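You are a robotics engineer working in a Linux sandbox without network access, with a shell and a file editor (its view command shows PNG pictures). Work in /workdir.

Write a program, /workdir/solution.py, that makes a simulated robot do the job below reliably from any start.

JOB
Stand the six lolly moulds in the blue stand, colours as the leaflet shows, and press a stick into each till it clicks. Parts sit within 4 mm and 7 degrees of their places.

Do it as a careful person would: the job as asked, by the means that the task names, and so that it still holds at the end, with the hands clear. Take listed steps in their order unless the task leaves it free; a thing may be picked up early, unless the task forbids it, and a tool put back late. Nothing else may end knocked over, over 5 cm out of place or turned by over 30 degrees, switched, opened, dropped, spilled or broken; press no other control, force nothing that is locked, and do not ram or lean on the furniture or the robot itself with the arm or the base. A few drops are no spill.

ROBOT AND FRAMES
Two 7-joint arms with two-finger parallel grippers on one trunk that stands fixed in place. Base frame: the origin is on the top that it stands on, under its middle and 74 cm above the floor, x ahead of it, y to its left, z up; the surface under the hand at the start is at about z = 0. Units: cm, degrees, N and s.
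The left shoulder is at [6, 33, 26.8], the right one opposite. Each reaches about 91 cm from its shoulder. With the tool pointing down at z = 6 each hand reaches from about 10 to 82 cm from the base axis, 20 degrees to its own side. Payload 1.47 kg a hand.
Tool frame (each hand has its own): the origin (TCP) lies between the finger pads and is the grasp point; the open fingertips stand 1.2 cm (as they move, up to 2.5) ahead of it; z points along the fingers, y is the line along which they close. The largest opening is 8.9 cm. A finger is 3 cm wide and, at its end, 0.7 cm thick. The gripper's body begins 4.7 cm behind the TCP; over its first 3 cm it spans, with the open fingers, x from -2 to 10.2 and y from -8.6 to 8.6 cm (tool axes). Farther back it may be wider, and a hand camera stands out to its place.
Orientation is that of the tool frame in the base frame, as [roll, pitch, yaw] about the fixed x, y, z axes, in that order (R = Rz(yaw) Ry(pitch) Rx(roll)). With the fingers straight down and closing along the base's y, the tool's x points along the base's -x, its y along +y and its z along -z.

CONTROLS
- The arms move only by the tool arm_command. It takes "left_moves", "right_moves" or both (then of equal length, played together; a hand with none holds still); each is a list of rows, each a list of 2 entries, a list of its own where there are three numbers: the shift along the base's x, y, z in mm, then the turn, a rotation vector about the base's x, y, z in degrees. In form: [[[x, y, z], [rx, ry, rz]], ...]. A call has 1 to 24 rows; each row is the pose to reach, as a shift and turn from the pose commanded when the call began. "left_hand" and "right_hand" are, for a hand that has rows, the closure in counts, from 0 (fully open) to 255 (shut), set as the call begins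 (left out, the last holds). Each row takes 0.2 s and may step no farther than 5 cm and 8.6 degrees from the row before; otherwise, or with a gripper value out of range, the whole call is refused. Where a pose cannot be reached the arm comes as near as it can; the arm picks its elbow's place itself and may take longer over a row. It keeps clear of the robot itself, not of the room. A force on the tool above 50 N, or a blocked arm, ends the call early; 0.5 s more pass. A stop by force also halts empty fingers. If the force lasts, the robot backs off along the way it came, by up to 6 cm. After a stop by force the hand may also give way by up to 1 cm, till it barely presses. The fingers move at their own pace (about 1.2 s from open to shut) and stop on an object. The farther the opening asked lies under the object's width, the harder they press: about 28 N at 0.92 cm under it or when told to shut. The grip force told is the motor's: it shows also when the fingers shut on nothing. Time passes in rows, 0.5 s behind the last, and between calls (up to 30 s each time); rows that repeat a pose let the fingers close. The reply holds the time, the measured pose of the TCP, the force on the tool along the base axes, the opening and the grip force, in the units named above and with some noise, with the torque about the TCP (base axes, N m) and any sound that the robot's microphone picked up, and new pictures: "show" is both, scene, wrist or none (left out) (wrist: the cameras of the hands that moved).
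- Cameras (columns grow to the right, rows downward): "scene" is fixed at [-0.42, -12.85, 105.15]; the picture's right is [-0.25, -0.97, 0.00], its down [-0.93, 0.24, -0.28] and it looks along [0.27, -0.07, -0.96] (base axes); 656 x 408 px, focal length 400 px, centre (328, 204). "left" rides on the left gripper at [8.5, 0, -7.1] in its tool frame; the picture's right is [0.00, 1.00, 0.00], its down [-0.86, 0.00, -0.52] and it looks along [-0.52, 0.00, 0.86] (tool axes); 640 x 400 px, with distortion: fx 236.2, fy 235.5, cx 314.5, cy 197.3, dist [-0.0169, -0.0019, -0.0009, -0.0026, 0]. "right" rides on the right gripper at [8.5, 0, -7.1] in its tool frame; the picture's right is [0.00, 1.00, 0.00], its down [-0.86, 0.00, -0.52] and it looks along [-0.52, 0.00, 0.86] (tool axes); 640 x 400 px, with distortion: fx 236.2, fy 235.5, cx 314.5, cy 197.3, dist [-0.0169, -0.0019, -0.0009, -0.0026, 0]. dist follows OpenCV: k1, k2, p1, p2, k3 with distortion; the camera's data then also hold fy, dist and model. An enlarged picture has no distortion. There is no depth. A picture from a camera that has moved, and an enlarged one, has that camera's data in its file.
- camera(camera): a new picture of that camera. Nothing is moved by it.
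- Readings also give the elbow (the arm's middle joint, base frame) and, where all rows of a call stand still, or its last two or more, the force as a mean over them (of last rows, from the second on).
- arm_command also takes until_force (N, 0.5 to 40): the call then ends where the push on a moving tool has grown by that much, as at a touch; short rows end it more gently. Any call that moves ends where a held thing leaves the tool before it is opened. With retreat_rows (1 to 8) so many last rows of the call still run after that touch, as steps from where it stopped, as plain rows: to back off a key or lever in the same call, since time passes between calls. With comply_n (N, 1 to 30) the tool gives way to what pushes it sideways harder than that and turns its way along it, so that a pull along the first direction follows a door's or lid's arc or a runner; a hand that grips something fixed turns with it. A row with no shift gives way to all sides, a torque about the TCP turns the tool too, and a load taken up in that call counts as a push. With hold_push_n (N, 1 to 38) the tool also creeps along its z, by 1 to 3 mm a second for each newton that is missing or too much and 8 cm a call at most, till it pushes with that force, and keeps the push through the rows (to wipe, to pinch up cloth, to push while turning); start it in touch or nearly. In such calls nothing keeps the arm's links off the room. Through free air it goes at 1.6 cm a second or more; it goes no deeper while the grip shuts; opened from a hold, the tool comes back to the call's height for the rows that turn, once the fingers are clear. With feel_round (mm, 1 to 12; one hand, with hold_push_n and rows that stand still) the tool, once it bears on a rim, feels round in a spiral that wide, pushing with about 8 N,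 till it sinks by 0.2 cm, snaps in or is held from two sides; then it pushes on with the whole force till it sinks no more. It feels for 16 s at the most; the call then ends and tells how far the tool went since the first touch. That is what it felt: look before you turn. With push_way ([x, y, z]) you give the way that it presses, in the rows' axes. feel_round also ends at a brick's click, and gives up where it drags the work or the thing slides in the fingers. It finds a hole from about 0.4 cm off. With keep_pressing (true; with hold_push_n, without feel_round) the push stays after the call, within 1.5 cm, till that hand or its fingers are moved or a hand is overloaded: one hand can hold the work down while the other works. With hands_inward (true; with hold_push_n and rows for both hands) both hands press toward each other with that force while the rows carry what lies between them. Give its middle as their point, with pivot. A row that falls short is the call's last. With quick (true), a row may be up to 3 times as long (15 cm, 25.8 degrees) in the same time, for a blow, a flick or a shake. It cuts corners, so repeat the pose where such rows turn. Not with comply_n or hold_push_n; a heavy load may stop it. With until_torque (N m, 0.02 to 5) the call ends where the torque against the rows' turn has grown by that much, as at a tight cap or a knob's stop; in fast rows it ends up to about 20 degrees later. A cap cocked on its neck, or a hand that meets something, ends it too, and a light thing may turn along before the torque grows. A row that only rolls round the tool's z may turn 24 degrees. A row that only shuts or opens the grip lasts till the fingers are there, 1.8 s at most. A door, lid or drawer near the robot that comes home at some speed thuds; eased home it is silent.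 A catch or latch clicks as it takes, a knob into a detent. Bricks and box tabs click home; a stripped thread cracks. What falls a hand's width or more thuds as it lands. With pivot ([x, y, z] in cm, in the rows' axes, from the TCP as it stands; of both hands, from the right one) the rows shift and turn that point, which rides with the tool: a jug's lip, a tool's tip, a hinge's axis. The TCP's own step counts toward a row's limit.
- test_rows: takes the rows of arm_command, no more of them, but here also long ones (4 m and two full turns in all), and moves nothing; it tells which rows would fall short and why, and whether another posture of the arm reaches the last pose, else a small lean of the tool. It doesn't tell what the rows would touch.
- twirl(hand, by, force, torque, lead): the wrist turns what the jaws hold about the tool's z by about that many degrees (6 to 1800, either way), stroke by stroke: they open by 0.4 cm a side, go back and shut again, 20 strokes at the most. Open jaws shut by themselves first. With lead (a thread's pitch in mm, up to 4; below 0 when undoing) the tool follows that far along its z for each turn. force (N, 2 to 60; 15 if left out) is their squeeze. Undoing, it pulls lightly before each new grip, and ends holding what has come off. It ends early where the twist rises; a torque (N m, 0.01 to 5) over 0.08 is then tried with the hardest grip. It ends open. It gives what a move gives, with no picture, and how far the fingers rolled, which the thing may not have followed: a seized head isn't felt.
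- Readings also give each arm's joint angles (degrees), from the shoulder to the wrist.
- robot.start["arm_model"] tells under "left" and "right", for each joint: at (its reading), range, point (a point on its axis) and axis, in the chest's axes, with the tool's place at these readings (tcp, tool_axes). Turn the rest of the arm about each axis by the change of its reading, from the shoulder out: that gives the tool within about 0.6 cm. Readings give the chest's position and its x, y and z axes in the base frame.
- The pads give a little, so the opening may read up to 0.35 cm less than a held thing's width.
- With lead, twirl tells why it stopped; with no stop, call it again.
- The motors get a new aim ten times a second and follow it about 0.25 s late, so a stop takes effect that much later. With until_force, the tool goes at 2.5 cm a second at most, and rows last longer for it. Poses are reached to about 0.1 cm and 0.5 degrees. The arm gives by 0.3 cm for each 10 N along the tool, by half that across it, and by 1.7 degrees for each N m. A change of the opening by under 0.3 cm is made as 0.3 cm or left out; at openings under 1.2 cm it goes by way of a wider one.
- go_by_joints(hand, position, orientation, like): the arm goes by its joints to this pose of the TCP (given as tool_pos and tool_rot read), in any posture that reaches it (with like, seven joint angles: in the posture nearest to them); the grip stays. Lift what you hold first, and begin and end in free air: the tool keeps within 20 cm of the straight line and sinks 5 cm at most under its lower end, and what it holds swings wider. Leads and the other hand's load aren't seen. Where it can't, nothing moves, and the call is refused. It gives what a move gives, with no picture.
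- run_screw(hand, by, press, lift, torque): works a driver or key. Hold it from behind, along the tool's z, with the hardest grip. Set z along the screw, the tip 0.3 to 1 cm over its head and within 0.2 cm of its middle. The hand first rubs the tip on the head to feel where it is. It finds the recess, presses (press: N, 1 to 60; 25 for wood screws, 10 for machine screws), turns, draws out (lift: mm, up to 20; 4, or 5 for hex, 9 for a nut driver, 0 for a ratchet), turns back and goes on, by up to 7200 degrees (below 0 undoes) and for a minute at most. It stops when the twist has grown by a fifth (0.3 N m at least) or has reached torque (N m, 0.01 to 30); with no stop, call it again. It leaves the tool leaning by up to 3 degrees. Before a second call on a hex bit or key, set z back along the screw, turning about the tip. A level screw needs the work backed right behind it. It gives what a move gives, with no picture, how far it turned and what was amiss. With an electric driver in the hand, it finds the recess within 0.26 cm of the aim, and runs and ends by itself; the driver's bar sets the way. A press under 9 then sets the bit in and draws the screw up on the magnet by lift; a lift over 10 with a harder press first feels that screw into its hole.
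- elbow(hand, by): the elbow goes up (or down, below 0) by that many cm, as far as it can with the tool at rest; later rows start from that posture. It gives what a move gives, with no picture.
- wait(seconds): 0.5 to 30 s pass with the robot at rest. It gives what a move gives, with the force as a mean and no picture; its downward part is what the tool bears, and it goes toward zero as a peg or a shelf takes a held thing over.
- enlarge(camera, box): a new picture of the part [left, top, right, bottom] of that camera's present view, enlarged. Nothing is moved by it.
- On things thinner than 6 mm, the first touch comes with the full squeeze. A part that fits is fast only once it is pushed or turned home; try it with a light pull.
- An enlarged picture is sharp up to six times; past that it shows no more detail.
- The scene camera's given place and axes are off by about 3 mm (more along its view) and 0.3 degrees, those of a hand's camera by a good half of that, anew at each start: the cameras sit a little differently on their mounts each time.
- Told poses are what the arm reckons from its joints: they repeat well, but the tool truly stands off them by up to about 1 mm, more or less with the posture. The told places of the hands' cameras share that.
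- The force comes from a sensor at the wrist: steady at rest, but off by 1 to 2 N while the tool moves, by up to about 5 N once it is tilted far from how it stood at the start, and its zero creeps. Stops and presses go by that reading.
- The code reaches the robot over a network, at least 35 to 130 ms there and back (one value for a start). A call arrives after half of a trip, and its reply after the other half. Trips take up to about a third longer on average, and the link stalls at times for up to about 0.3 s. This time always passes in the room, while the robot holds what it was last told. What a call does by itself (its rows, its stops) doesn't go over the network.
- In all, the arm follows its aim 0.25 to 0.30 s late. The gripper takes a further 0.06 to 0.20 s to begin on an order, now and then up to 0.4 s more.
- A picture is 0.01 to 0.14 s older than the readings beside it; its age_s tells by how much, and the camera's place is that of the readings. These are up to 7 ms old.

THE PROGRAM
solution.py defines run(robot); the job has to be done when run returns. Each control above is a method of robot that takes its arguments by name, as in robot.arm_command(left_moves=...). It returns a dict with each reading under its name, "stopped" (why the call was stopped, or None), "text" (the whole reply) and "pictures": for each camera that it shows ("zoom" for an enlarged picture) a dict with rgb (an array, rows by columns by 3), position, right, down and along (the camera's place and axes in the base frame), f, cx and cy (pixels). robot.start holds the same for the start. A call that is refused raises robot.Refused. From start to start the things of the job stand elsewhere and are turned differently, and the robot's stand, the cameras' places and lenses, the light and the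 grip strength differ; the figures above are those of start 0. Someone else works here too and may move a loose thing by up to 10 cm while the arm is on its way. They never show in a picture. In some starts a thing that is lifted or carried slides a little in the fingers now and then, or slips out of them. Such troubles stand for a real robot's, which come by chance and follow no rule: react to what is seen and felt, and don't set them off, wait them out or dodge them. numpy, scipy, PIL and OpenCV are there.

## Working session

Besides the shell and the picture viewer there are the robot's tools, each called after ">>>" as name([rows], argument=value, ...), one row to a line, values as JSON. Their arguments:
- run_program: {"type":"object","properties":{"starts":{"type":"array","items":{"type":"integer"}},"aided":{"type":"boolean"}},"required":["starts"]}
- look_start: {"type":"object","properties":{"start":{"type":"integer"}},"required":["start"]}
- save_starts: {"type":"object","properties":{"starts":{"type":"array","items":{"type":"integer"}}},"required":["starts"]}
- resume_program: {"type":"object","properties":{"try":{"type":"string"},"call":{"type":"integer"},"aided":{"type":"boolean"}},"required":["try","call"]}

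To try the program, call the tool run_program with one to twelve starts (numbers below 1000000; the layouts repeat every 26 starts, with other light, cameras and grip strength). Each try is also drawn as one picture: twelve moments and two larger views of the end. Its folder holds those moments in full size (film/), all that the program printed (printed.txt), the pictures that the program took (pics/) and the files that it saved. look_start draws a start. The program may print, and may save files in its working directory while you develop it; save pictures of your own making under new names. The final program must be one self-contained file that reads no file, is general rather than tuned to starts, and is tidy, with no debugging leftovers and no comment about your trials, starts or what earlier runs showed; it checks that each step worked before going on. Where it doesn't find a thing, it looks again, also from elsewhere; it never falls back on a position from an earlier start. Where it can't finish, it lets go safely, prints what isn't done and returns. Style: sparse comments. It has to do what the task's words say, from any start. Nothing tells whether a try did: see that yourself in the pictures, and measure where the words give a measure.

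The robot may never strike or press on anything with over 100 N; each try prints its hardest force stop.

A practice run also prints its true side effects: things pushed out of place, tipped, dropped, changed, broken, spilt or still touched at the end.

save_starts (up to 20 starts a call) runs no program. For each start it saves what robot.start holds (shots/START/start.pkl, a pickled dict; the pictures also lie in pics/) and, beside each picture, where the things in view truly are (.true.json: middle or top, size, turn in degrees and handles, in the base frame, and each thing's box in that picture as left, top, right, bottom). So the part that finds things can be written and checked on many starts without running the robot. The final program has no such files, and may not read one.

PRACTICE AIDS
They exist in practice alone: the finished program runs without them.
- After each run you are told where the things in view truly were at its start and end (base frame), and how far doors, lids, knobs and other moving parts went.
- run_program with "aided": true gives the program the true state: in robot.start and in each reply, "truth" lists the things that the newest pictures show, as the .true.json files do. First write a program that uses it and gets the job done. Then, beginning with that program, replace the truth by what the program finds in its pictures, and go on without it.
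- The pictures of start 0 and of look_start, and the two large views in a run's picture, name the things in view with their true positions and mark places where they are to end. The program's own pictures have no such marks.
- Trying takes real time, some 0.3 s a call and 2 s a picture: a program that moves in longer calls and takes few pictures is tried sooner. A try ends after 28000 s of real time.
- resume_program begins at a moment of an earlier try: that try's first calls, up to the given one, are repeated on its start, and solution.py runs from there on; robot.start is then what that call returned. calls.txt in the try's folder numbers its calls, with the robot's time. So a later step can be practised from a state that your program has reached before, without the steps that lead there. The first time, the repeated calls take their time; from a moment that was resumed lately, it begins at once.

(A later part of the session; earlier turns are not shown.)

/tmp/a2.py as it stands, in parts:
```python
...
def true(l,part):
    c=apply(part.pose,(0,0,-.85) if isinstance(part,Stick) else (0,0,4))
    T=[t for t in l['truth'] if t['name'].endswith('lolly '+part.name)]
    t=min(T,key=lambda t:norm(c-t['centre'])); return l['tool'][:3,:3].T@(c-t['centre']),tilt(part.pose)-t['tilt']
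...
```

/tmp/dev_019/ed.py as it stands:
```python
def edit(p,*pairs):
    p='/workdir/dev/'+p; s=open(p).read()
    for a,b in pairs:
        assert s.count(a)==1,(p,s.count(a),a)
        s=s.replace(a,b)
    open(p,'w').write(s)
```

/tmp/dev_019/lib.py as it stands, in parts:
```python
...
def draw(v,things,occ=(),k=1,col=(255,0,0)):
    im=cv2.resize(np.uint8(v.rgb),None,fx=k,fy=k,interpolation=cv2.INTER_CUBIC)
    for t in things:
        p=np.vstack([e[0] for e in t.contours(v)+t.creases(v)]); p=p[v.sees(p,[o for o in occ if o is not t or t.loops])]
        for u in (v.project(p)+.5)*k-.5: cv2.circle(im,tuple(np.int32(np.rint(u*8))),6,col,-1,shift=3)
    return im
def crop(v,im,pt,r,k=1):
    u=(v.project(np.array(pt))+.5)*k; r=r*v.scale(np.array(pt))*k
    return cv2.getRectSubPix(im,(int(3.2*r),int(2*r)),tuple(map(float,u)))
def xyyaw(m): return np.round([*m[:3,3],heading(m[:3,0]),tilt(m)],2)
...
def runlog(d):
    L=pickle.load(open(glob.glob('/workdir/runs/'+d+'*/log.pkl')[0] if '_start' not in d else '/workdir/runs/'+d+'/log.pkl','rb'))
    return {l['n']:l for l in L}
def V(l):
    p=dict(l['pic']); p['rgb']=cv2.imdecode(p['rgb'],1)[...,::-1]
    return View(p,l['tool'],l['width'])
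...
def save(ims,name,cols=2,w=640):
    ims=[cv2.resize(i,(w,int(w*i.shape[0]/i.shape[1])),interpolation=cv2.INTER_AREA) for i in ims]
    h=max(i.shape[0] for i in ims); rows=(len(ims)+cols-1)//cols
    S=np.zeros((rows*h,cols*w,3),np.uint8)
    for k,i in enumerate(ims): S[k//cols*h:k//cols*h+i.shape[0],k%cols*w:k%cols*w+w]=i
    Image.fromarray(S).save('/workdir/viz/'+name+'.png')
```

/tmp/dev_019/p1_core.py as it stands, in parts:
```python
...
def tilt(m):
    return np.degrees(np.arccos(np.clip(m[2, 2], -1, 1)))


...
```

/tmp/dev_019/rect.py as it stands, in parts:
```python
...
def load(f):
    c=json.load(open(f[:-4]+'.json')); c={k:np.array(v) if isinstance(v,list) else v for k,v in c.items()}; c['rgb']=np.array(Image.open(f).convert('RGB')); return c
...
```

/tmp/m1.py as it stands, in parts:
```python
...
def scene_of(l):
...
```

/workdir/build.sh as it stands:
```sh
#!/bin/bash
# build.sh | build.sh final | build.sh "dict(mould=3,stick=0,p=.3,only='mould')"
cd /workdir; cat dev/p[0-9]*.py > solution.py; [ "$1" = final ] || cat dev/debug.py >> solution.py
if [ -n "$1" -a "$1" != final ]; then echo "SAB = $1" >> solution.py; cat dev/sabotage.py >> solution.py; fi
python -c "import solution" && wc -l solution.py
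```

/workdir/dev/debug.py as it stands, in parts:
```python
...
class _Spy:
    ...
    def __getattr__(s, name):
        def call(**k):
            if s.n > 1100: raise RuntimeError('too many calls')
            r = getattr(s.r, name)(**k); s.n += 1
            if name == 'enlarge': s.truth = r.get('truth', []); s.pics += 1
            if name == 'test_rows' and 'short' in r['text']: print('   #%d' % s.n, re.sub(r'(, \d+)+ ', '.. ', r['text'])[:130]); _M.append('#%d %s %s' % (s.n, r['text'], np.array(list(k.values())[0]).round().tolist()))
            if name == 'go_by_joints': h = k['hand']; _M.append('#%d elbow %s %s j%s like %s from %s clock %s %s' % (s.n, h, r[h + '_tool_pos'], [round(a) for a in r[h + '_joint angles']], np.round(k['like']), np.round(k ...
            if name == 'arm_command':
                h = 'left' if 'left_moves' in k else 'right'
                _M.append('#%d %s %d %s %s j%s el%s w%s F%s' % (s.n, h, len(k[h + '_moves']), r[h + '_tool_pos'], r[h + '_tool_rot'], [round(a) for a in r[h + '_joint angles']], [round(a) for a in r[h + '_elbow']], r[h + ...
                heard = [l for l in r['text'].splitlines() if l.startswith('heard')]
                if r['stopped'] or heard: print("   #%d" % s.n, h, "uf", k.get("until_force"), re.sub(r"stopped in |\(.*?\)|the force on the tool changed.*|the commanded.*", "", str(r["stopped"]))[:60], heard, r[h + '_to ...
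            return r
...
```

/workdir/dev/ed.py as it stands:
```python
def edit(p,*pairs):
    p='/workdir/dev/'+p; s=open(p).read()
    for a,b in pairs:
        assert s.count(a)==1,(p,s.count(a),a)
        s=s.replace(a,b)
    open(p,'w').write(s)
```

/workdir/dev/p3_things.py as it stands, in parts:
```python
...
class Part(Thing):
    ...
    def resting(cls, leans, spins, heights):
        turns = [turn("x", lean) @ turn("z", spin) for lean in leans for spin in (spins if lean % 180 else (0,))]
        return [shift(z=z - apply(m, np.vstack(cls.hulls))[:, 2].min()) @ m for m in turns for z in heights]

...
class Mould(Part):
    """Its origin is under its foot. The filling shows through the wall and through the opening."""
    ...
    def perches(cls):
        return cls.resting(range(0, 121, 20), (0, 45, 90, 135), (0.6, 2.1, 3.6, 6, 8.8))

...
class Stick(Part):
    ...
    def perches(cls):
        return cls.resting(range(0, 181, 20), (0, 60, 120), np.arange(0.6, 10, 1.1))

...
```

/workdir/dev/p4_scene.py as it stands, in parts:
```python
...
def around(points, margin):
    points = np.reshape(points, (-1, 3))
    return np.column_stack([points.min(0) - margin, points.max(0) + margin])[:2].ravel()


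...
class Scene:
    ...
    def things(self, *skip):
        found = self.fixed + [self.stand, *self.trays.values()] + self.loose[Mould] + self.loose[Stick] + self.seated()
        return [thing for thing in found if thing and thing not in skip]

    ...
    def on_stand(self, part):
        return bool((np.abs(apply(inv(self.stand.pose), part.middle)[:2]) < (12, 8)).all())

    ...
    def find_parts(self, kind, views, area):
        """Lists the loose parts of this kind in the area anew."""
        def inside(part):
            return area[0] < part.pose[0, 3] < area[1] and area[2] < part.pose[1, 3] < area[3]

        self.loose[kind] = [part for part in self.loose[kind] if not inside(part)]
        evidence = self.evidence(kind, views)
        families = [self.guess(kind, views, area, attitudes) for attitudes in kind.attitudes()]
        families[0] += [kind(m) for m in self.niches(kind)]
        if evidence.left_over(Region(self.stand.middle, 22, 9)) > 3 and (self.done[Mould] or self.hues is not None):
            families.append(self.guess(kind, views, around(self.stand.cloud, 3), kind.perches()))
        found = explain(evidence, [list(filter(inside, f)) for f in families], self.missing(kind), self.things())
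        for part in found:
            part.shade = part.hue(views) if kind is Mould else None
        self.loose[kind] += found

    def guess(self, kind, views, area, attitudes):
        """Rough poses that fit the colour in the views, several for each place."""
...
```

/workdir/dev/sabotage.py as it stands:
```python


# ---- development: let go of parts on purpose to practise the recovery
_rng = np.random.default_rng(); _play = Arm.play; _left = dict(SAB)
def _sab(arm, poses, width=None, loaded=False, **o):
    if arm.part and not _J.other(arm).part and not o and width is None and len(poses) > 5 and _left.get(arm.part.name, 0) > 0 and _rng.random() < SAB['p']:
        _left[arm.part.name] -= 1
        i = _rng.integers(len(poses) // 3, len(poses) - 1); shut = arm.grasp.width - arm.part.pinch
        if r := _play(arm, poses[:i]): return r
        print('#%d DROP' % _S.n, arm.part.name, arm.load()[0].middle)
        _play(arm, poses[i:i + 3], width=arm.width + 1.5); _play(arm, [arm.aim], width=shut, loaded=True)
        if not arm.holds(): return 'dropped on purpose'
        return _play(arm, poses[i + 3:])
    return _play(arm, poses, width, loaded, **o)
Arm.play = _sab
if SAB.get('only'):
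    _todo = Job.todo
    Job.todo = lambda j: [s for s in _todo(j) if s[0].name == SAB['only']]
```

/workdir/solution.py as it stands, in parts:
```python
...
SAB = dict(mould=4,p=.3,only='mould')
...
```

```bash
cd /workdir && cat > /tmp/v1.py <<'E'
exec(open('/tmp/m1.py').read().split("if __name__")[0])
L=runlog('020_start3'); M=runlog('020_start1')
print([n for n in L if 67<n<140],[n for n in M if 66<n<235])
ims=[np.uint8(V(L[n]).rgb) for n in [n for n in L if 67<n<=90][-3:]]
for n in [n for n in M if 66<n<=88][-2:]+[n for n in M if n<174][-1:]:
    sc=scene_of(M[n]); ims.append(draw(V(M[n]),sc.loose[Mould]+[sc.stand],sc.things()))
print([(t['name'],t['centre'],t['tilt']) for t in L[90]['truth'] if 'carrot' in t['name']])
print([(t['name'],t['centre'],t['tilt']) for t in M[n]['truth'] if 'carrot' in t['name'] or 'tray' in t['name']])
save(ims,'a',3,470)
E
python /tmp/v1.py
```

```text
[77, 81, 84, 90, 97, 100, 103, 106, 109, 112, 118, 124, 128, 131, 138] [70, 73, 76, 79, 82, 85, 88, 91, 94, 97, 101, 113, 116, 119, 122, 134, 137, 140, 147, 162, 166, 169, 172, 178, 181, 184, 187, 193, 196, 199, 206, 216, 220, 223, 230]
[('carrot lolly mould', [42.5, -0.1, 4.5], 0), ('carrot lolly mould', [29.7, -21.6, 7.6], 0)]
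[('carrot lolly mould', [30.6, -7.7, 1.9], 88), ('carrot lolly mould', [37.7, -19.8, 1.9], 87), ('white mould tray', [36.0, -2.9, 0.7], 0), ('white stick tray', [35.8, -56.5, 3.1], 0)]
```

View /workdir/viz/a.png

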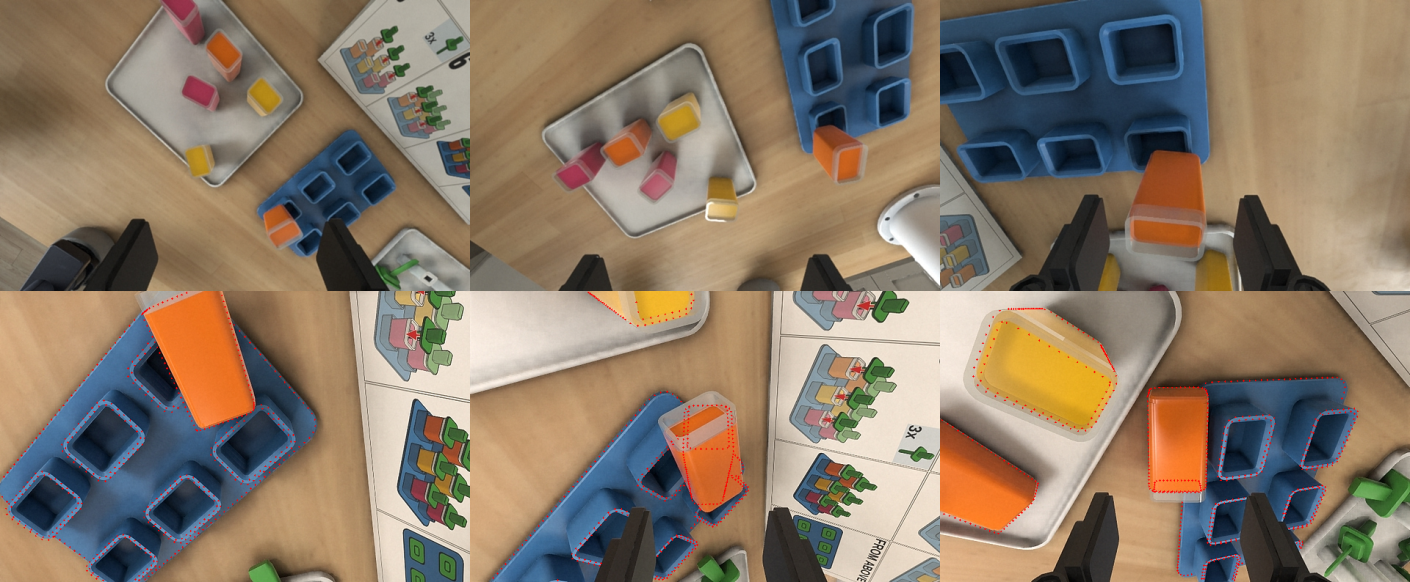

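```bash
cd /workdir && cat > /tmp/e1.py <<'E'
exec(open('dev/ed.py').read())
edit('p3_things.py',
('''        return cls.resting(range(0, 121, 20), (0, 45, 90, 135), (0.6, 2.1, 3.6, 6, 8.8))''',
'''        return [cls.resting([0], [0], [3.7]), cls.resting(range(15, 121, 15), (0, 45, 90, 135), (0.6, 2.1, 3.7, 6))]'''),
('''        return cls.resting(range(0, 181, 20), (0, 60, 120), np.arange(0.6, 10, 1.1))''',
'''        return [cls.resting(range(0, 181, 20), (0, 60, 120), np.arange(0.6, 10, 1.1))]'''))
edit('p4_scene.py',
('''            families.append(self.guess(kind, views, around(self.stand.cloud, 3), kind.perches()))''',
'''            families += [self.guess(kind, views, around(self.stand.cloud, 3), perches) for perches in kind.perches()]'''))
edit('sabotage.py',
('''and _rng.random() < SAB['p']:''','''and _rng.random() < SAB['p'] * (2.2 if _J.scene.on_stand(Mould(poses[-1])) else .6):'''),
('''_rng.integers(len(poses) // 3, len(poses) - 1)''','''_rng.integers(len(poses) * 2 // 3, len(poses))'''))
E
python /tmp/e1.py; cat > /tmp/m2.py <<'E'
exec(open('/tmp/m1.py').read().split("if __name__")[0])
def redo(d,ns,kind,area=None):
    L=runlog(d); vs=[V(L[n]) for n in ns]; sc=scene_of(L[ns[-1]]); sc.hues=np.array([-20,55,80]); t0=time.time()
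    T=[t for t in L[ns[-1]]['truth'] if t['name'].endswith('lolly '+kind.name)]
    sc.find_parts(kind,vs,area or around(np.array([t['centre'] for t in T]),10)); print(d,ns,'%.0fs'%(time.time()-t0))
    for p in sc.loose[kind]:
        t=min(T,key=lambda t:norm(p.middle-t['centre']))
        print('  ',xyyaw(p.pose),'s%.1f q%.2f'%(getattr(p,'support',0),getattr(p,'agreement',0)),'err',p.middle-t['centre'],'%.0f'%(tilt(p.pose)-t['tilt']))
    return sc,vs
if __name__=='__main__':
    redo('020_start3',(77,81,84),Mould); redo('020_start1',(79,82,85),Mould)
E
python /tmp/m2.py; ./build.sh "dict(stick=4,p=.25)"
```

```text
020_start3 (77, 81, 84) 17s
   [ 29.77 -21.64   3.46 162.41   0.1 ] s21.5 q0.47 err [ 0.07 -0.03 -0.14] 0
   [43.2   7.35  0.31 85.92  0.17] s17.3 q0.44 err [ 0.09 -0.04 -0.19] 0
   [42.58 -0.1   0.34 85.02  0.08] s13.4 q0.42 err [ 0.08 -0.01 -0.16] 0
   [ 36.84  -0.52   0.36 -76.36   0.15] s12.8 q0.41 err [ 0.03  0.07 -0.14] 0
   [29.3  -6.12  0.31 53.37  0.19] s9.4 q0.39 err [ 0.01 -0.01 -0.19] 0
   [42.   -7.58  0.28 85.03  0.09] s9.2 q0.39 err [ 0.09  0.02 -0.22] 0
020_start1 (79, 82, 85) 7s
   [  42.48  -27.13    4.48 -176.7    81.26] s30.4 q0.54 err [ 0.13 -0.08  0.08] -7
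1826 solution.py
```

>>> run_program(starts=[5,6,7,9,10,11], aided=true)

```text
start 5: the program ran to its end; ended at 1531 s after 813 calls; force stops 0; side effects: none; picture: runs/021_start5/film.png
truly, at the start (base frame, cm): lolly stand middle [36.8, -28.7, 1.8], turned -90.0 degrees; carrot lolly mould middle [40.8, -1.5, 4.5], turned -90.0 degrees; mango lolly mould middle [43.6, -10.5, 4.5], turned 128.0 degrees; berry lolly mould middle [40.8, 6.0, 4.5], turned -90.0 degrees; carrot lolly mould middle [35.5, -2.3, 4.5], turned 90.0 degrees; mango lolly mould middle [28.7, 2.1, 4.5], turned -178.0 degrees; berry lolly mould middle [20.4, -0.4, 4.0], turned 103.0 degrees; lolly stick middle [37.0, -54.2, 2.6], turned -180.0 degrees; lolly stick middle [36.5, -66.2, 2.6], turned -98.0 degrees; lolly stick middle [32.5, -46.2, 2.6], turned 177.0 degrees; lolly stick middle [27.3, -49.5, 2.5], turned -141.0 degrees; lolly stick middle [28.3, -59.5, 2.6], turned -2.0 degrees; lolly stick middle [29.2, -63.9, 6.0], turned -93.0 degrees; white mould tray middle [35.8, -1.5, 0.7], turned -90.0 degrees; smoothie lollies leaflet middle [60.2, -29.1, 13.3], turned -93.0 degrees; white stick tray middle [34.6, -56.6, 3.1], turned -93.0 degrees
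truly, at the end (base frame, cm): lolly stand middle [36.8, -28.6, 1.8], turned -89.0 degrees; carrot lolly mould middle [33.2, -21.5, 4.8], turned -89.0 degrees; mango lolly mould middle [40.5, -28.6, 4.8], turned 91.0 degrees; berry lolly mould middle [40.5, -35.8, 4.8], turned -89.0 degrees; carrot lolly mould middle [40.3, -21.4, 4.8], turned 91.0 degrees; mango lolly mould middle [33.3, -28.7, 4.8], turned -89.0 degrees; berry lolly mould middle [33.4, -35.9, 4.8], turned 91.0 degrees; lolly stick middle [33.2, -21.5, 7.9], turned 91.0 degrees; lolly stick middle [40.3, -21.4, 7.9], turned 91.0 degrees; lolly stick middle [40.5, -28.6, 7.9], turned -89.0 degrees; lolly stick middle [33.3, -28.7, 7.9], turned -89.0 degrees; lolly stick middle [40.5, -35.8, 7.9], turned -89.0 degrees; lolly stick middle [33.4, -35.9, 7.9], turned 91.0 degrees; white stick tray middle [34.6, -56.7, 3.1], turned -93.0 degrees
Setback: the mould has left the hand.
Setback: dropped on purpose.
Setback: dropped on purpose.
Setback: the stick has left the hand.
Setback: dropped on purpose.
Setback: dropped on purpose.
cpu 261 pics 150

start 6: the program ran to its end; ended at 1090 s after 546 calls; force stops 0; side effects: none; picture: runs/021_start6/film.png
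truly, at the start (base frame, cm): lolly stand middle [36.9, -30.1, 1.8], turned -91.0 degrees; carrot lolly mould middle [26.5, -18.0, 4.0], turned 90.0 degrees; mango lolly mould middle [40.3, -1.0, 4.5], turned -175.0 degrees; berry lolly mould middle [40.0, 6.8, 4.5], turned -67.0 degrees; carrot lolly mould middle [22.5, 3.3, 4.0], turned -122.0 degrees; mango lolly mould middle [32.7, -1.0, 4.5], turned 42.0 degrees; berry lolly mould middle [27.9, -7.2, 4.5], turned 178.0 degrees; lolly stick middle [41.4, -49.3, 6.0], turned -93.0 degrees; lolly stick middle [35.6, -57.6, 2.6], turned -32.0 degrees; lolly stick middle [40.6, -64.3, 6.0], turned -93.0 degrees; lolly stick middle [23.8, -47.8, 1.8], turned 85.0 degrees; lolly stick middle [34.0, -51.1, 2.6], turned -11.0 degrees; lolly stick middle [26.3, -62.2, 2.8], turned -83.0 degrees; white mould tray middle [35.8, -1.5, 0.7], turned -90.0 degrees; smoothie lollies leaflet middle [61.1, -25.7, 13.3], turned -89.0 degrees; white stick tray middle [36.0, -56.5, 3.1], turned -93.0 degrees
truly, at the end (base frame, cm): lolly stand middle [36.9, -30.2, 1.8], turned -91.0 degrees; carrot lolly mould middle [33.4, -23.0, 4.8], turned 89.0 degrees; mango lolly mould middle [40.5, -30.3, 4.8], turned -91.0 degrees; berry lolly mould middle [33.2, -37.4, 4.8], turned 89.0 degrees; carrot lolly mould middle [40.6, -23.1, 4.8], turned -91.0 degrees; mango lolly mould middle [33.3, -30.0, 4.8], turned 89.0 degrees; berry lolly mould middle [40.4, -37.4, 4.8], turned 89.0 degrees; lolly stick middle [40.5, -30.3, 7.9], turned -91.0 degrees; lolly stick middle [33.3, -30.0, 7.9], turned 88.0 degrees; lolly stick middle [40.6, -23.1, 7.9], turned -91.0 degrees; lolly stick middle [33.4, -23.0, 7.9], turned 89.0 degrees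; lolly stick middle [33.2, -37.4, 7.9], turned 89.0 degrees; lolly stick middle [40.4, -37.4, 7.9], turned -91.0 degrees; white stick tray middle [36.0, -56.5, 3.1], turned -93.0 degrees
Setback: the mould has left the hand.
Setback: dropped on purpose.
Setback: dropped on purpose.
Setback: dropped on purpose.
Setback: dropped on purpose.
cpu 126 pics 93

start 7: the program ran to its end; ended at 1302 s after 667 calls; force stops 0; side effects: none; picture: runs/021_start7/film.png
truly, at the start (base frame, cm): lolly stand middle [35.1, -27.5, 1.8], turned -85.0 degrees; carrot lolly mould middle [40.8, -1.5, 4.5], turned -90.0 degrees; mango lolly mould middle [43.4, -11.6, 4.5], turned -19.0 degrees; berry lolly mould middle [40.8, 6.0, 4.5], turned -90.0 degrees; carrot lolly mould middle [20.2, -9.6, 4.0], turned -70.0 degrees; mango lolly mould middle [26.9, -4.4, 4.5], turned 102.0 degrees; berry lolly mould middle [34.2, -2.4, 4.5], turned 37.0 degrees; lolly stick middle [36.1, -48.4, 2.6], turned -24.0 degrees; lolly stick middle [33.6, -65.5, 2.6], turned 116.0 degrees; lolly stick middle [42.5, -63.3, 6.0], turned -119.0 degrees; lolly stick middle [29.2, -45.4, 2.7], turned 179.0 degrees; lolly stick middle [42.5, -45.4, 2.7], turned -176.0 degrees; white mould tray middle [35.8, -1.5, 0.7], turned -90.0 degrees; white stick tray middle [35.8, -56.5, 3.1], turned -90.0 degrees; smoothie lollies leaflet middle [61.3, -23.5, 13.3], turned -88.0 degrees
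truly, at the end (base frame, cm): lolly stand middle [35.2, -27.5, 1.8], turned -85.0 degrees; carrot lolly mould middle [31.0, -20.6, 4.8], turned -85.0 degrees; mango lolly mould middle [38.8, -27.2, 4.8], turned -85.0 degrees; berry lolly mould middle [32.2, -35.0, 4.8], turned -85.0 degrees; carrot lolly mould middle [38.2, -20.0, 4.8], turned -85.0 degrees; mango lolly mould middle [31.6, -27.8, 4.8], turned 94.0 degrees; berry lolly mould middle [39.4, -34.3, 4.8], turned 95.0 degrees; lolly stick middle [32.2, -35.0, 7.9], turned 95.0 degrees; lolly stick middle [39.4, -34.3, 7.9], turned -85.0 degrees; lolly stick middle [38.2, -20.0, 7.9], turned -85.0 degrees; lolly stick middle [31.6, -27.8, 7.9], turned 95.0 degrees; lolly stick middle [31.0, -20.6, 7.9], turned 95.0 degrees; lolly stick middle [38.8, -27.2, 7.9], turned -85.0 degrees; white stick tray middle [35.8, -56.5, 3.1], turned -90.0 degrees
Setback: the stick has left the hand.
Setback: the stick has left the hand.
Setback: dropped on purpose.
Setback: the stick has left the hand.
Setback: the stick no longer lies as it did.
Setback: dropped on purpose.
cpu 179 pics 117

start 9: the program ran to its end; ended at 1709 s after 812 calls; force stops 0; side effects: none; picture: runs/021_start9/film.png
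truly, at the start (base frame, cm): lolly stand middle [40.4, -29.5, 1.8], turned -94.0 degrees; carrot lolly mould middle [42.3, -3.1, 4.5], turned -93.0 degrees; mango lolly mould middle [43.9, -12.7, 4.5], turned -53.0 degrees; berry lolly mould middle [42.7, 4.4, 4.5], turned -93.0 degrees; carrot lolly mould middle [36.0, -10.0, 4.5], turned -87.0 degrees; mango lolly mould middle [34.8, -2.8, 4.5], turned -46.0 degrees; berry lolly mould middle [20.5, -10.1, 4.0], turned 0.0 degrees; lolly stick middle [39.7, -49.1, 6.0], turned -91.0 degrees; lolly stick middle [41.5, -56.0, 5.9], turned -93.0 degrees; lolly stick middle [37.0, -61.6, 2.6], turned 179.0 degrees; lolly stick middle [27.7, -45.0, 2.6], turned -6.0 degrees; lolly stick middle [25.8, -57.9, 2.6], turned 64.0 degrees; lolly stick middle [32.0, -65.8, 2.6], turned 109.0 degrees; white mould tray middle [37.3, -2.8, 0.7], turned -93.0 degrees; smoothie lollies leaflet middle [61.3, -28.9, 13.3], turned -91.0 degrees; white stick tray middle [34.6, -56.6, 3.1], turned -91.0 degrees
truly, at the end (base frame, cm): lolly stand middle [40.5, -29.6, 1.8], turned -94.0 degrees; carrot lolly mould middle [37.4, -22.2, 4.8], turned -94.0 degrees; mango lolly mould middle [36.8, -29.2, 4.8], turned -94.0 degrees; berry lolly mould middle [43.6, -36.9, 4.8], turned -94.0 degrees; carrot lolly mould middle [44.6, -22.7, 4.8], turned -94.0 degrees; mango lolly mould middle [44.1, -29.9, 4.8], turned -94.0 degrees; berry lolly mould middle [36.4, -36.5, 4.8], turned 86.0 degrees; lolly stick middle [44.6, -22.7, 7.9], turned -94.0 degrees; lolly stick middle [41.8, -33.3, 2.6], turned 89.0 degrees; lolly stick middle [43.6, -36.9, 7.9], turned -95.0 degrees; lolly stick middle [36.4, -36.5, 7.9], turned 87.0 degrees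; lolly stick middle [44.1, -29.9, 7.9], turned 87.0 degrees; lolly stick middle [37.4, -22.2, 7.9], turned 87.0 degrees; white stick tray middle [34.5, -56.6, 3.1], turned -90.0 degrees
Setback: dropped on purpose.
Setback: the stick has left the hand.
Setback: dropped on purpose.
Setback: dropped on purpose.
Setback: there is no way to take a stick.
Setback: there is no way to take a stick.
cpu 513 pics 173

start 10: the program ran to its end; ended at 1192 s after 602 calls; force stops 0; side effects: none; picture: runs/021_start10/film.png
truly, at the start (base frame, cm): lolly stand middle [38.4, -28.2, 1.8], turned 92.0 degrees; carrot lolly mould middle [26.0, -17.9, 4.0], turned -24.0 degrees; mango lolly mould middle [43.0, -2.4, 4.5], turned 110.0 degrees; berry lolly mould middle [42.5, 7.2, 4.5], turned 116.0 degrees; carrot lolly mould middle [23.0, 2.8, 4.0], turned -85.0 degrees; mango lolly mould middle [33.8, -8.9, 4.5], turned -46.0 degrees; berry lolly mould middle [22.9, -9.1, 4.0], turned -97.0 degrees; lolly stick middle [36.1, -46.9, 2.6], turned -65.0 degrees; lolly stick middle [39.8, -55.6, 6.0], turned -91.0 degrees; lolly stick middle [39.6, -63.1, 6.0], turned -91.0 degrees; lolly stick middle [21.6, -44.5, 1.8], turned 61.0 degrees; lolly stick middle [29.8, -55.4, 6.0], turned -91.0 degrees; lolly stick middle [29.6, -62.9, 6.0], turned -91.0 degrees; white mould tray middle [35.8, -1.5, 0.7], turned -90.0 degrees; smoothie lollies leaflet middle [61.1, -32.7, 13.3], turned -89.0 degrees; white stick tray middle [34.8, -55.5, 3.1], turned -91.0 degrees
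truly, at the end (base frame, cm): lolly stand middle [38.4, -28.3, 1.8], turned 92.0 degrees; carrot lolly mould middle [34.7, -21.2, 4.8], turned -88.0 degrees; mango lolly mould middle [34.8, -28.4, 4.8], turned 92.0 degrees; berry lolly mould middle [42.3, -35.3, 4.8], turned 92.0 degrees; carrot lolly mould middle [41.8, -21.0, 4.8], turned -89.0 degrees; mango lolly mould middle [42.1, -28.2, 4.8], turned -88.0 degrees; berry lolly mould middle [35.0, -35.5, 4.8], turned -88.0 degrees; lolly stick middle [34.7, -21.2, 7.9], turned 91.0 degrees; lolly stick middle [34.8, -28.4, 7.9], turned 92.0 degrees; lolly stick middle [41.8, -21.0, 7.9], turned -88.0 degrees; lolly stick middle [35.0, -35.5, 7.9], turned 92.0 degrees; lolly stick middle [42.3, -35.3, 7.9], turned -89.0 degrees; lolly stick middle [42.1, -28.2, 7.9], turned -87.0 degrees; white stick tray middle [34.7, -55.5, 3.1], turned -91.0 degrees
Setback: dropped on purpose.
Setback: dropped on purpose.
Setback: dropped on purpose.
Setback: dropped on purpose.
Setback: the stick has left the hand.
cpu 150 pics 92

start 11: the program ran to its end; ended at 1033 s after 514 calls; force stops 0; side effects: none; picture: runs/021_start11/film.png
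truly, at the start (base frame, cm): lolly stand middle [35.3, -30.6, 1.8], turned 6.0 degrees; carrot lolly mould middle [43.8, -1.9, 4.5], turned -84.0 degrees; mango lolly mould middle [42.0, -8.3, 4.5], turned -140.0 degrees; berry lolly mould middle [40.6, 7.1, 4.5], turned -67.0 degrees; carrot lolly mould middle [22.9, -7.9, 4.0], turned -100.0 degrees; mango lolly mould middle [20.0, 7.0, 4.0], turned 85.0 degrees; berry lolly mould middle [31.2, -1.0, 4.5], turned -92.0 degrees; lolly stick middle [38.0, -50.9, 2.6], turned -128.0 degrees; lolly stick middle [41.8, -57.4, 6.0], turned -84.0 degrees; lolly stick middle [42.5, -64.9, 6.0], turned -84.0 degrees; lolly stick middle [22.9, -50.1, 1.8], turned 84.0 degrees; lolly stick middle [35.5, -60.7, 2.6], turned -11.0 degrees; lolly stick middle [36.3, -67.3, 2.5], turned -59.0 degrees; white mould tray middle [36.2, -1.2, 0.7], turned -92.0 degrees; smoothie lollies leaflet middle [61.2, -25.9, 13.3], turned -87.0 degrees; white stick tray middle [36.8, -57.9, 3.1], turned -84.0 degrees
truly, at the end (base frame, cm): lolly stand middle [35.3, -30.6, 1.8], turned 6.0 degrees; carrot lolly mould middle [42.9, -33.4, 4.8], turned -174.0 degrees; mango lolly mould middle [35.0, -27.0, 4.8], turned -174.0 degrees; berry lolly mould middle [28.6, -34.9, 4.8], turned -174.0 degrees; carrot lolly mould middle [42.2, -26.3, 4.8], turned -174.0 degrees; mango lolly mould middle [35.7, -34.1, 4.8], turned 6.0 degrees; berry lolly mould middle [27.8, -27.7, 4.8], turned -174.0 degrees; lolly stick middle [27.8, -27.7, 7.9], turned -175.0 degrees; lolly stick middle [42.9, -33.4, 7.9], turned 5.0 degrees; lolly stick middle [28.6, -34.9, 7.9], turned -175.0 degrees; lolly stick middle [35.0, -27.0, 7.9], turned -174.0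 degrees; lolly stick middle [42.2, -26.3, 7.9], turned 6.0 degrees; lolly stick middle [35.7, -34.1, 7.9], turned -174.0 degrees; white stick tray middle [36.8, -57.9, 3.1], turned -84.0 degrees
Setback: dropped on purpose.
Setback: dropped on purpose.
Setback: dropped on purpose.
Setback: dropped on purpose.
cpu 121 pics 84
```

```bash
cd /workdir && for s in 5 6 7 9 10 11; do echo "== $s: real slips $(grep -c 'left the tool' runs/021_start$s/log.txt), drops $(grep -c DROP runs/021_start$s/log.txt), snaps $(grep -c snap runs/021_start$s/log.txt)"; grep -E "Setback|left the tool|False|None$|uf (5|6) " runs/021_start$s/log.txt | grep -v -E "on purpose|has left" | cut -c1-140 | uniq -c | head -12; done; cat > /tmp/v1.py <<'E'
exec(open('/tmp/m1.py').read().split("if __name__")[0])
L=runlog('021_start9'); ns=list(L)[-4:]
ims=[]
for n in ns[:3]:
    sc=scene_of(L[n]); ims.append(draw(V(L[n]),sc.loose[Stick],sc.things()))
print([xyyaw(p.pose) for p in sc.loose[Stick]],[t for t in L[n]['truth'] if t['name']=='lolly stick' and t['tilt']>10])
save(ims,'a',3,470)
E
python /tmp/v1.py
```

```text
== 5: real slips 4, drops 4, snaps 6
      1    #84 right uf 5 row 19 : the held thing left the tool;  [] [33.24, -21.59, 11.3] [-0.5, -0.9, 0.6] w 2.61
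      1    #255 right uf None row 7 : the held thing left the tool;  [] [38.96, 5.13, 13.53] [1.3, 0.1, 0.1] w 2.43
      1    #591 left uf None row 12 : the held thing left the tool;  [] [35.95, -10.04, 19.15] [0.6, -0.5, -0.6] w 0.0
      1    #715 right uf None row 4 : the held thing left the tool;  ['heard: thud'] [39.42, -4.46, 23.21] [0.3, -0.6, 0.0] w 0.0
== 6: real slips 1, drops 4, snaps 6
      1    #136 right uf None row 10 : the held thing left the tool;  ['heard: thud'] [40.01, 6.84, 19.1] [-0.3, -0.2, -0.4] w 2.57
== 7: real slips 4, drops 3, snaps 6
      1    #195 right uf None row 11 : the held thing left the tool;  [] [39.24, -2.17, 23.03] [0.9, 0.6, 0.9] w 3.35
      1    #233 right uf None row 10 : the held thing left the tool;  ['heard: thud'] [31.83, 7.02, 15.71] [-0.2, 0.5, 0.7] w 3.28
      1    #337 right uf None row 15 : the held thing left the tool;  ['heard: thud'] [41.58, -0.73, 20.67] [-0.1, 0.1, 0.3] w 0.0
      1 #370 follow stick False (39.02 9.40 3.55 y38 t128.5) err [-1.01 -2.26  1.67] t62.5 sup 5.4 left 5.1 St0.08
      1 Setback: the stick no longer lies as it did.
      1    #613 left uf None row 17 : the held thing left the tool;  ['heard: thud'] [42.6, 4.52, 27.14] [1.2, 0.8, 0.9] w 0.0
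== 9: real slips 2, drops 3, snaps 5
      1    #118 right uf 5 row 18 :  [] [36.85, -29.37, 10.34] [0.1, -0.5, -0.9] w 3.04
      1    #244 left uf None row 8 : the held thing left the tool;  ['heard: thud'] [44.15, -3.94, 25.21] [0.0, -2.1, -0.9] w 0.0
     14 Setback: there is no way to take a stick.
      1    #716 left uf None row 8 : the held thing left the tool;  ['heard: thud'] [38.88, -4.02, 24.6] [0.9, -1.6, -1.3] w 0.0
      2 Setback: there is no way to take a stick.
== 10: real slips 1, drops 4, snaps 6
      1    #486 right uf None row 8 : the held thing left the tool;  ['heard: thud'] [21.37, 8.69, 13.73] [1.6, 1.0, 0.8] w 2.05
== 11: real slips 0, drops 4, snaps 6
[array([ 40.91, -33.23,   3.15, -90.95,  71.41])] [{'name': 'lolly stick', 'centre': [41.8, -33.3, 2.6], 'size': [5.0, 3.7, 10.2], 'yaw': 89.0, 'tilt': 71, 'foot_top_z': [-1.2, 6.5]}]
```

View /workdir/viz/a.png

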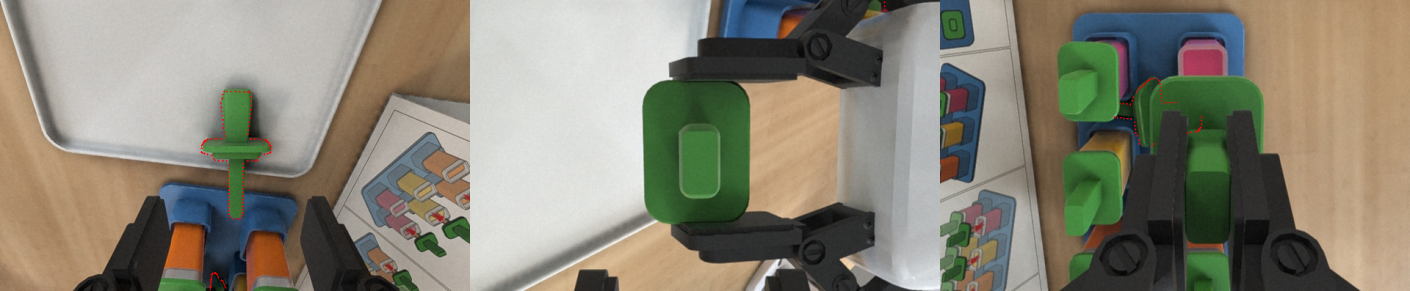

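>>> look_start(start=11)

```text
clock: 0.0
left_tool_pos: [46.06, -4.5, 22.45]
left_tool_rot: [180.0, 0.0, -179.9]
left_contact_force: [0.0, 0.0, 0.0]
left_ft_torque: [0.0, 0.0, 0.0]
left_width: 8.89
left_finger_force: 0.0
left_joint angles: [35.6, 15.4, 8.5, 98.2, -2.5, 66.5, -135.2]
left_elbow: [15.88, 24.91, 53.7]
right_tool_pos: [18.68, -71.0, 30.69]
right_tool_rot: [180.0, 0.0, -180.0]
right_contact_force: [0.0, 0.0, 0.0]
right_ft_torque: [0.0, 0.0, 0.0]
right_width: 8.89
right_finger_force: 0.1
right_joint angles: [-70.6, -15.3, -0.9, 119.8, -0.2, 75.4, 108.6]
right_elbow: [5.11, -30.51, 56.5]
chest position: [0.0, 0.01, 26.8]
chest axes: [[1.0, 0.0004, 0.0], [-0.0004, 1.0, 0.0], [0.0, 0.0, 1.0]]
pictures: runs/022_start11/pics/000_scene.png, runs/022_start11/pics/000_right.png, runs/022_start11/pics/000_left.png
```

>>> look_start(start=15)

```text
clock: 0.0
left_tool_pos: [38.66, -6.19, 29.46]
left_tool_rot: [-180.0, 0.0, 180.0]
left_contact_force: [0.0, 0.0, 0.0]
left_ft_torque: [0.0, 0.0, 0.0]
left_width: 8.88
left_finger_force: 0.1
left_joint angles: [45.2, 6.1, 5.3, 98.7, -0.6, 75.2, -129.4]
left_elbow: [11.51, 26.79, 55.41]
right_tool_pos: [18.65, -70.99, 27.54]
right_tool_rot: [180.0, 0.0, -180.0]
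right_contact_force: [0.0, 0.0, 0.0]
right_ft_torque: [0.0, 0.0, 0.0]
right_width: 8.88
right_finger_force: 0.0
right_joint angles: [-70.9, -14.8, -0.7, 124.5, -0.2, 70.3, 108.5]
right_elbow: [5.2, -30.71, 56.49]
chest position: [0.0, 0.0, 26.8]
chest axes: [[1.0, 0.0, 0.0], [0.0, 1.0, 0.0], [0.0, 0.0, 1.0]]
pictures: runs/023_start15/pics/000_scene.png, runs/023_start15/pics/000_right.png, runs/023_start15/pics/000_left.png
```

```bash
cd /workdir && python - <<'E'
from PIL import Image
ims=[Image.open('runs/%s/pics/000_scene.png'%d).convert('RGB') for d in ('022_start11','023_start15')]
print(ims[0].size)
W=Image.new('RGB',(1312,816))
for k,i in enumerate(ims):
    w,h=i.size; W.paste(i.crop((int(w*.25),0,int(w*.65),int(h*.8))).resize((656,816),Image.LANCZOS),(656*k,0))
W.save('viz/a.png')
E
cat runs/022_start11/pics/000_scene.json | head -c 900; ls runs/022_start11/pics shots/11/pics; python -c "
import json;print([t for t in json.load(open('/workdir/shots/11/pics/000_scene.true.json')) if 'stand' in str(t)])" 2>&1 | cut -c1-900
```

```text
(656, 408)
{"position": [10.02, -34.09, 107.23], "right": [0.1792, -0.9838, 0.0], "down": [-0.9532, -0.1736, -0.2475], "along": [0.2435, 0.0444, -0.9689], "f": 551.8, "cx": 328.0, "cy": 204.0, "age_s": 0.029}runs/022_start11/pics:
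000_left.json
000_left.png
000_right.json
000_right.png
000_scene.json
000_scene.png

shots/11/pics:
000_left.json
000_left.png
000_left.true.json
000_right.json
000_right.png
000_right.true.json
000_scene.json
000_scene.png
000_scene.true.json
[]
```

View /workdir/viz/a.png

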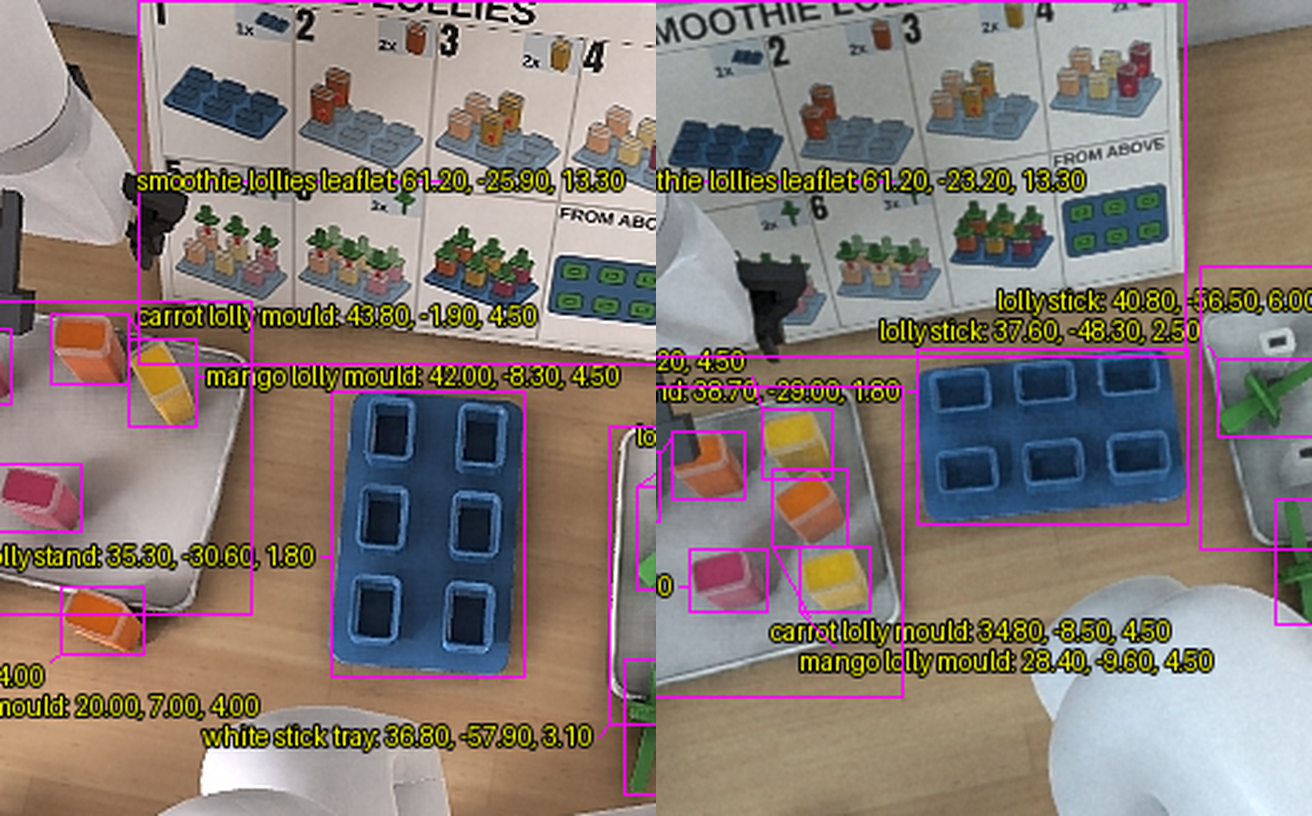

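```bash
cd /workdir && cat > /tmp/e1.py <<'E'
exec(open('dev/ed.py').read())
edit('sabotage.py',
(''' * (2.2 if _J.scene.on_stand(Mould(poses[-1])) else .6):''',''':'''),
('''_rng.integers(len(poses) * 2 // 3, len(poses))''','''_rng.integers(len(poses) // 2, len(poses))'''))
E
python /tmp/e1.py; ./build.sh "dict(mould=4,stick=2,p=.3)"; sed -i 's/s.n > 1100/s.n > 1400/' dev/debug.py solution.py
cat > brief.sh <<'E'
#!/bin/bash
for d in "$@"; do echo "== $d: real slips $(grep -c 'left the tool' $d/log.txt), drops $(grep -c DROP $d/log.txt), snaps $(grep -c snap $d/log.txt), refusals $(grep -c 'fall short' $d/log.txt)"; grep -E "Setback|CRASH|Error|False|None$|uf (5|6) |nudge|Not done" $d/log.txt | grep -v -E "on purpose|has left|no longer lies|done .* False" | cut -c1-130 | uniq -c | head -${N:-10}; done
E
chmod +x brief.sh
```

```text
1826 solution.py
```

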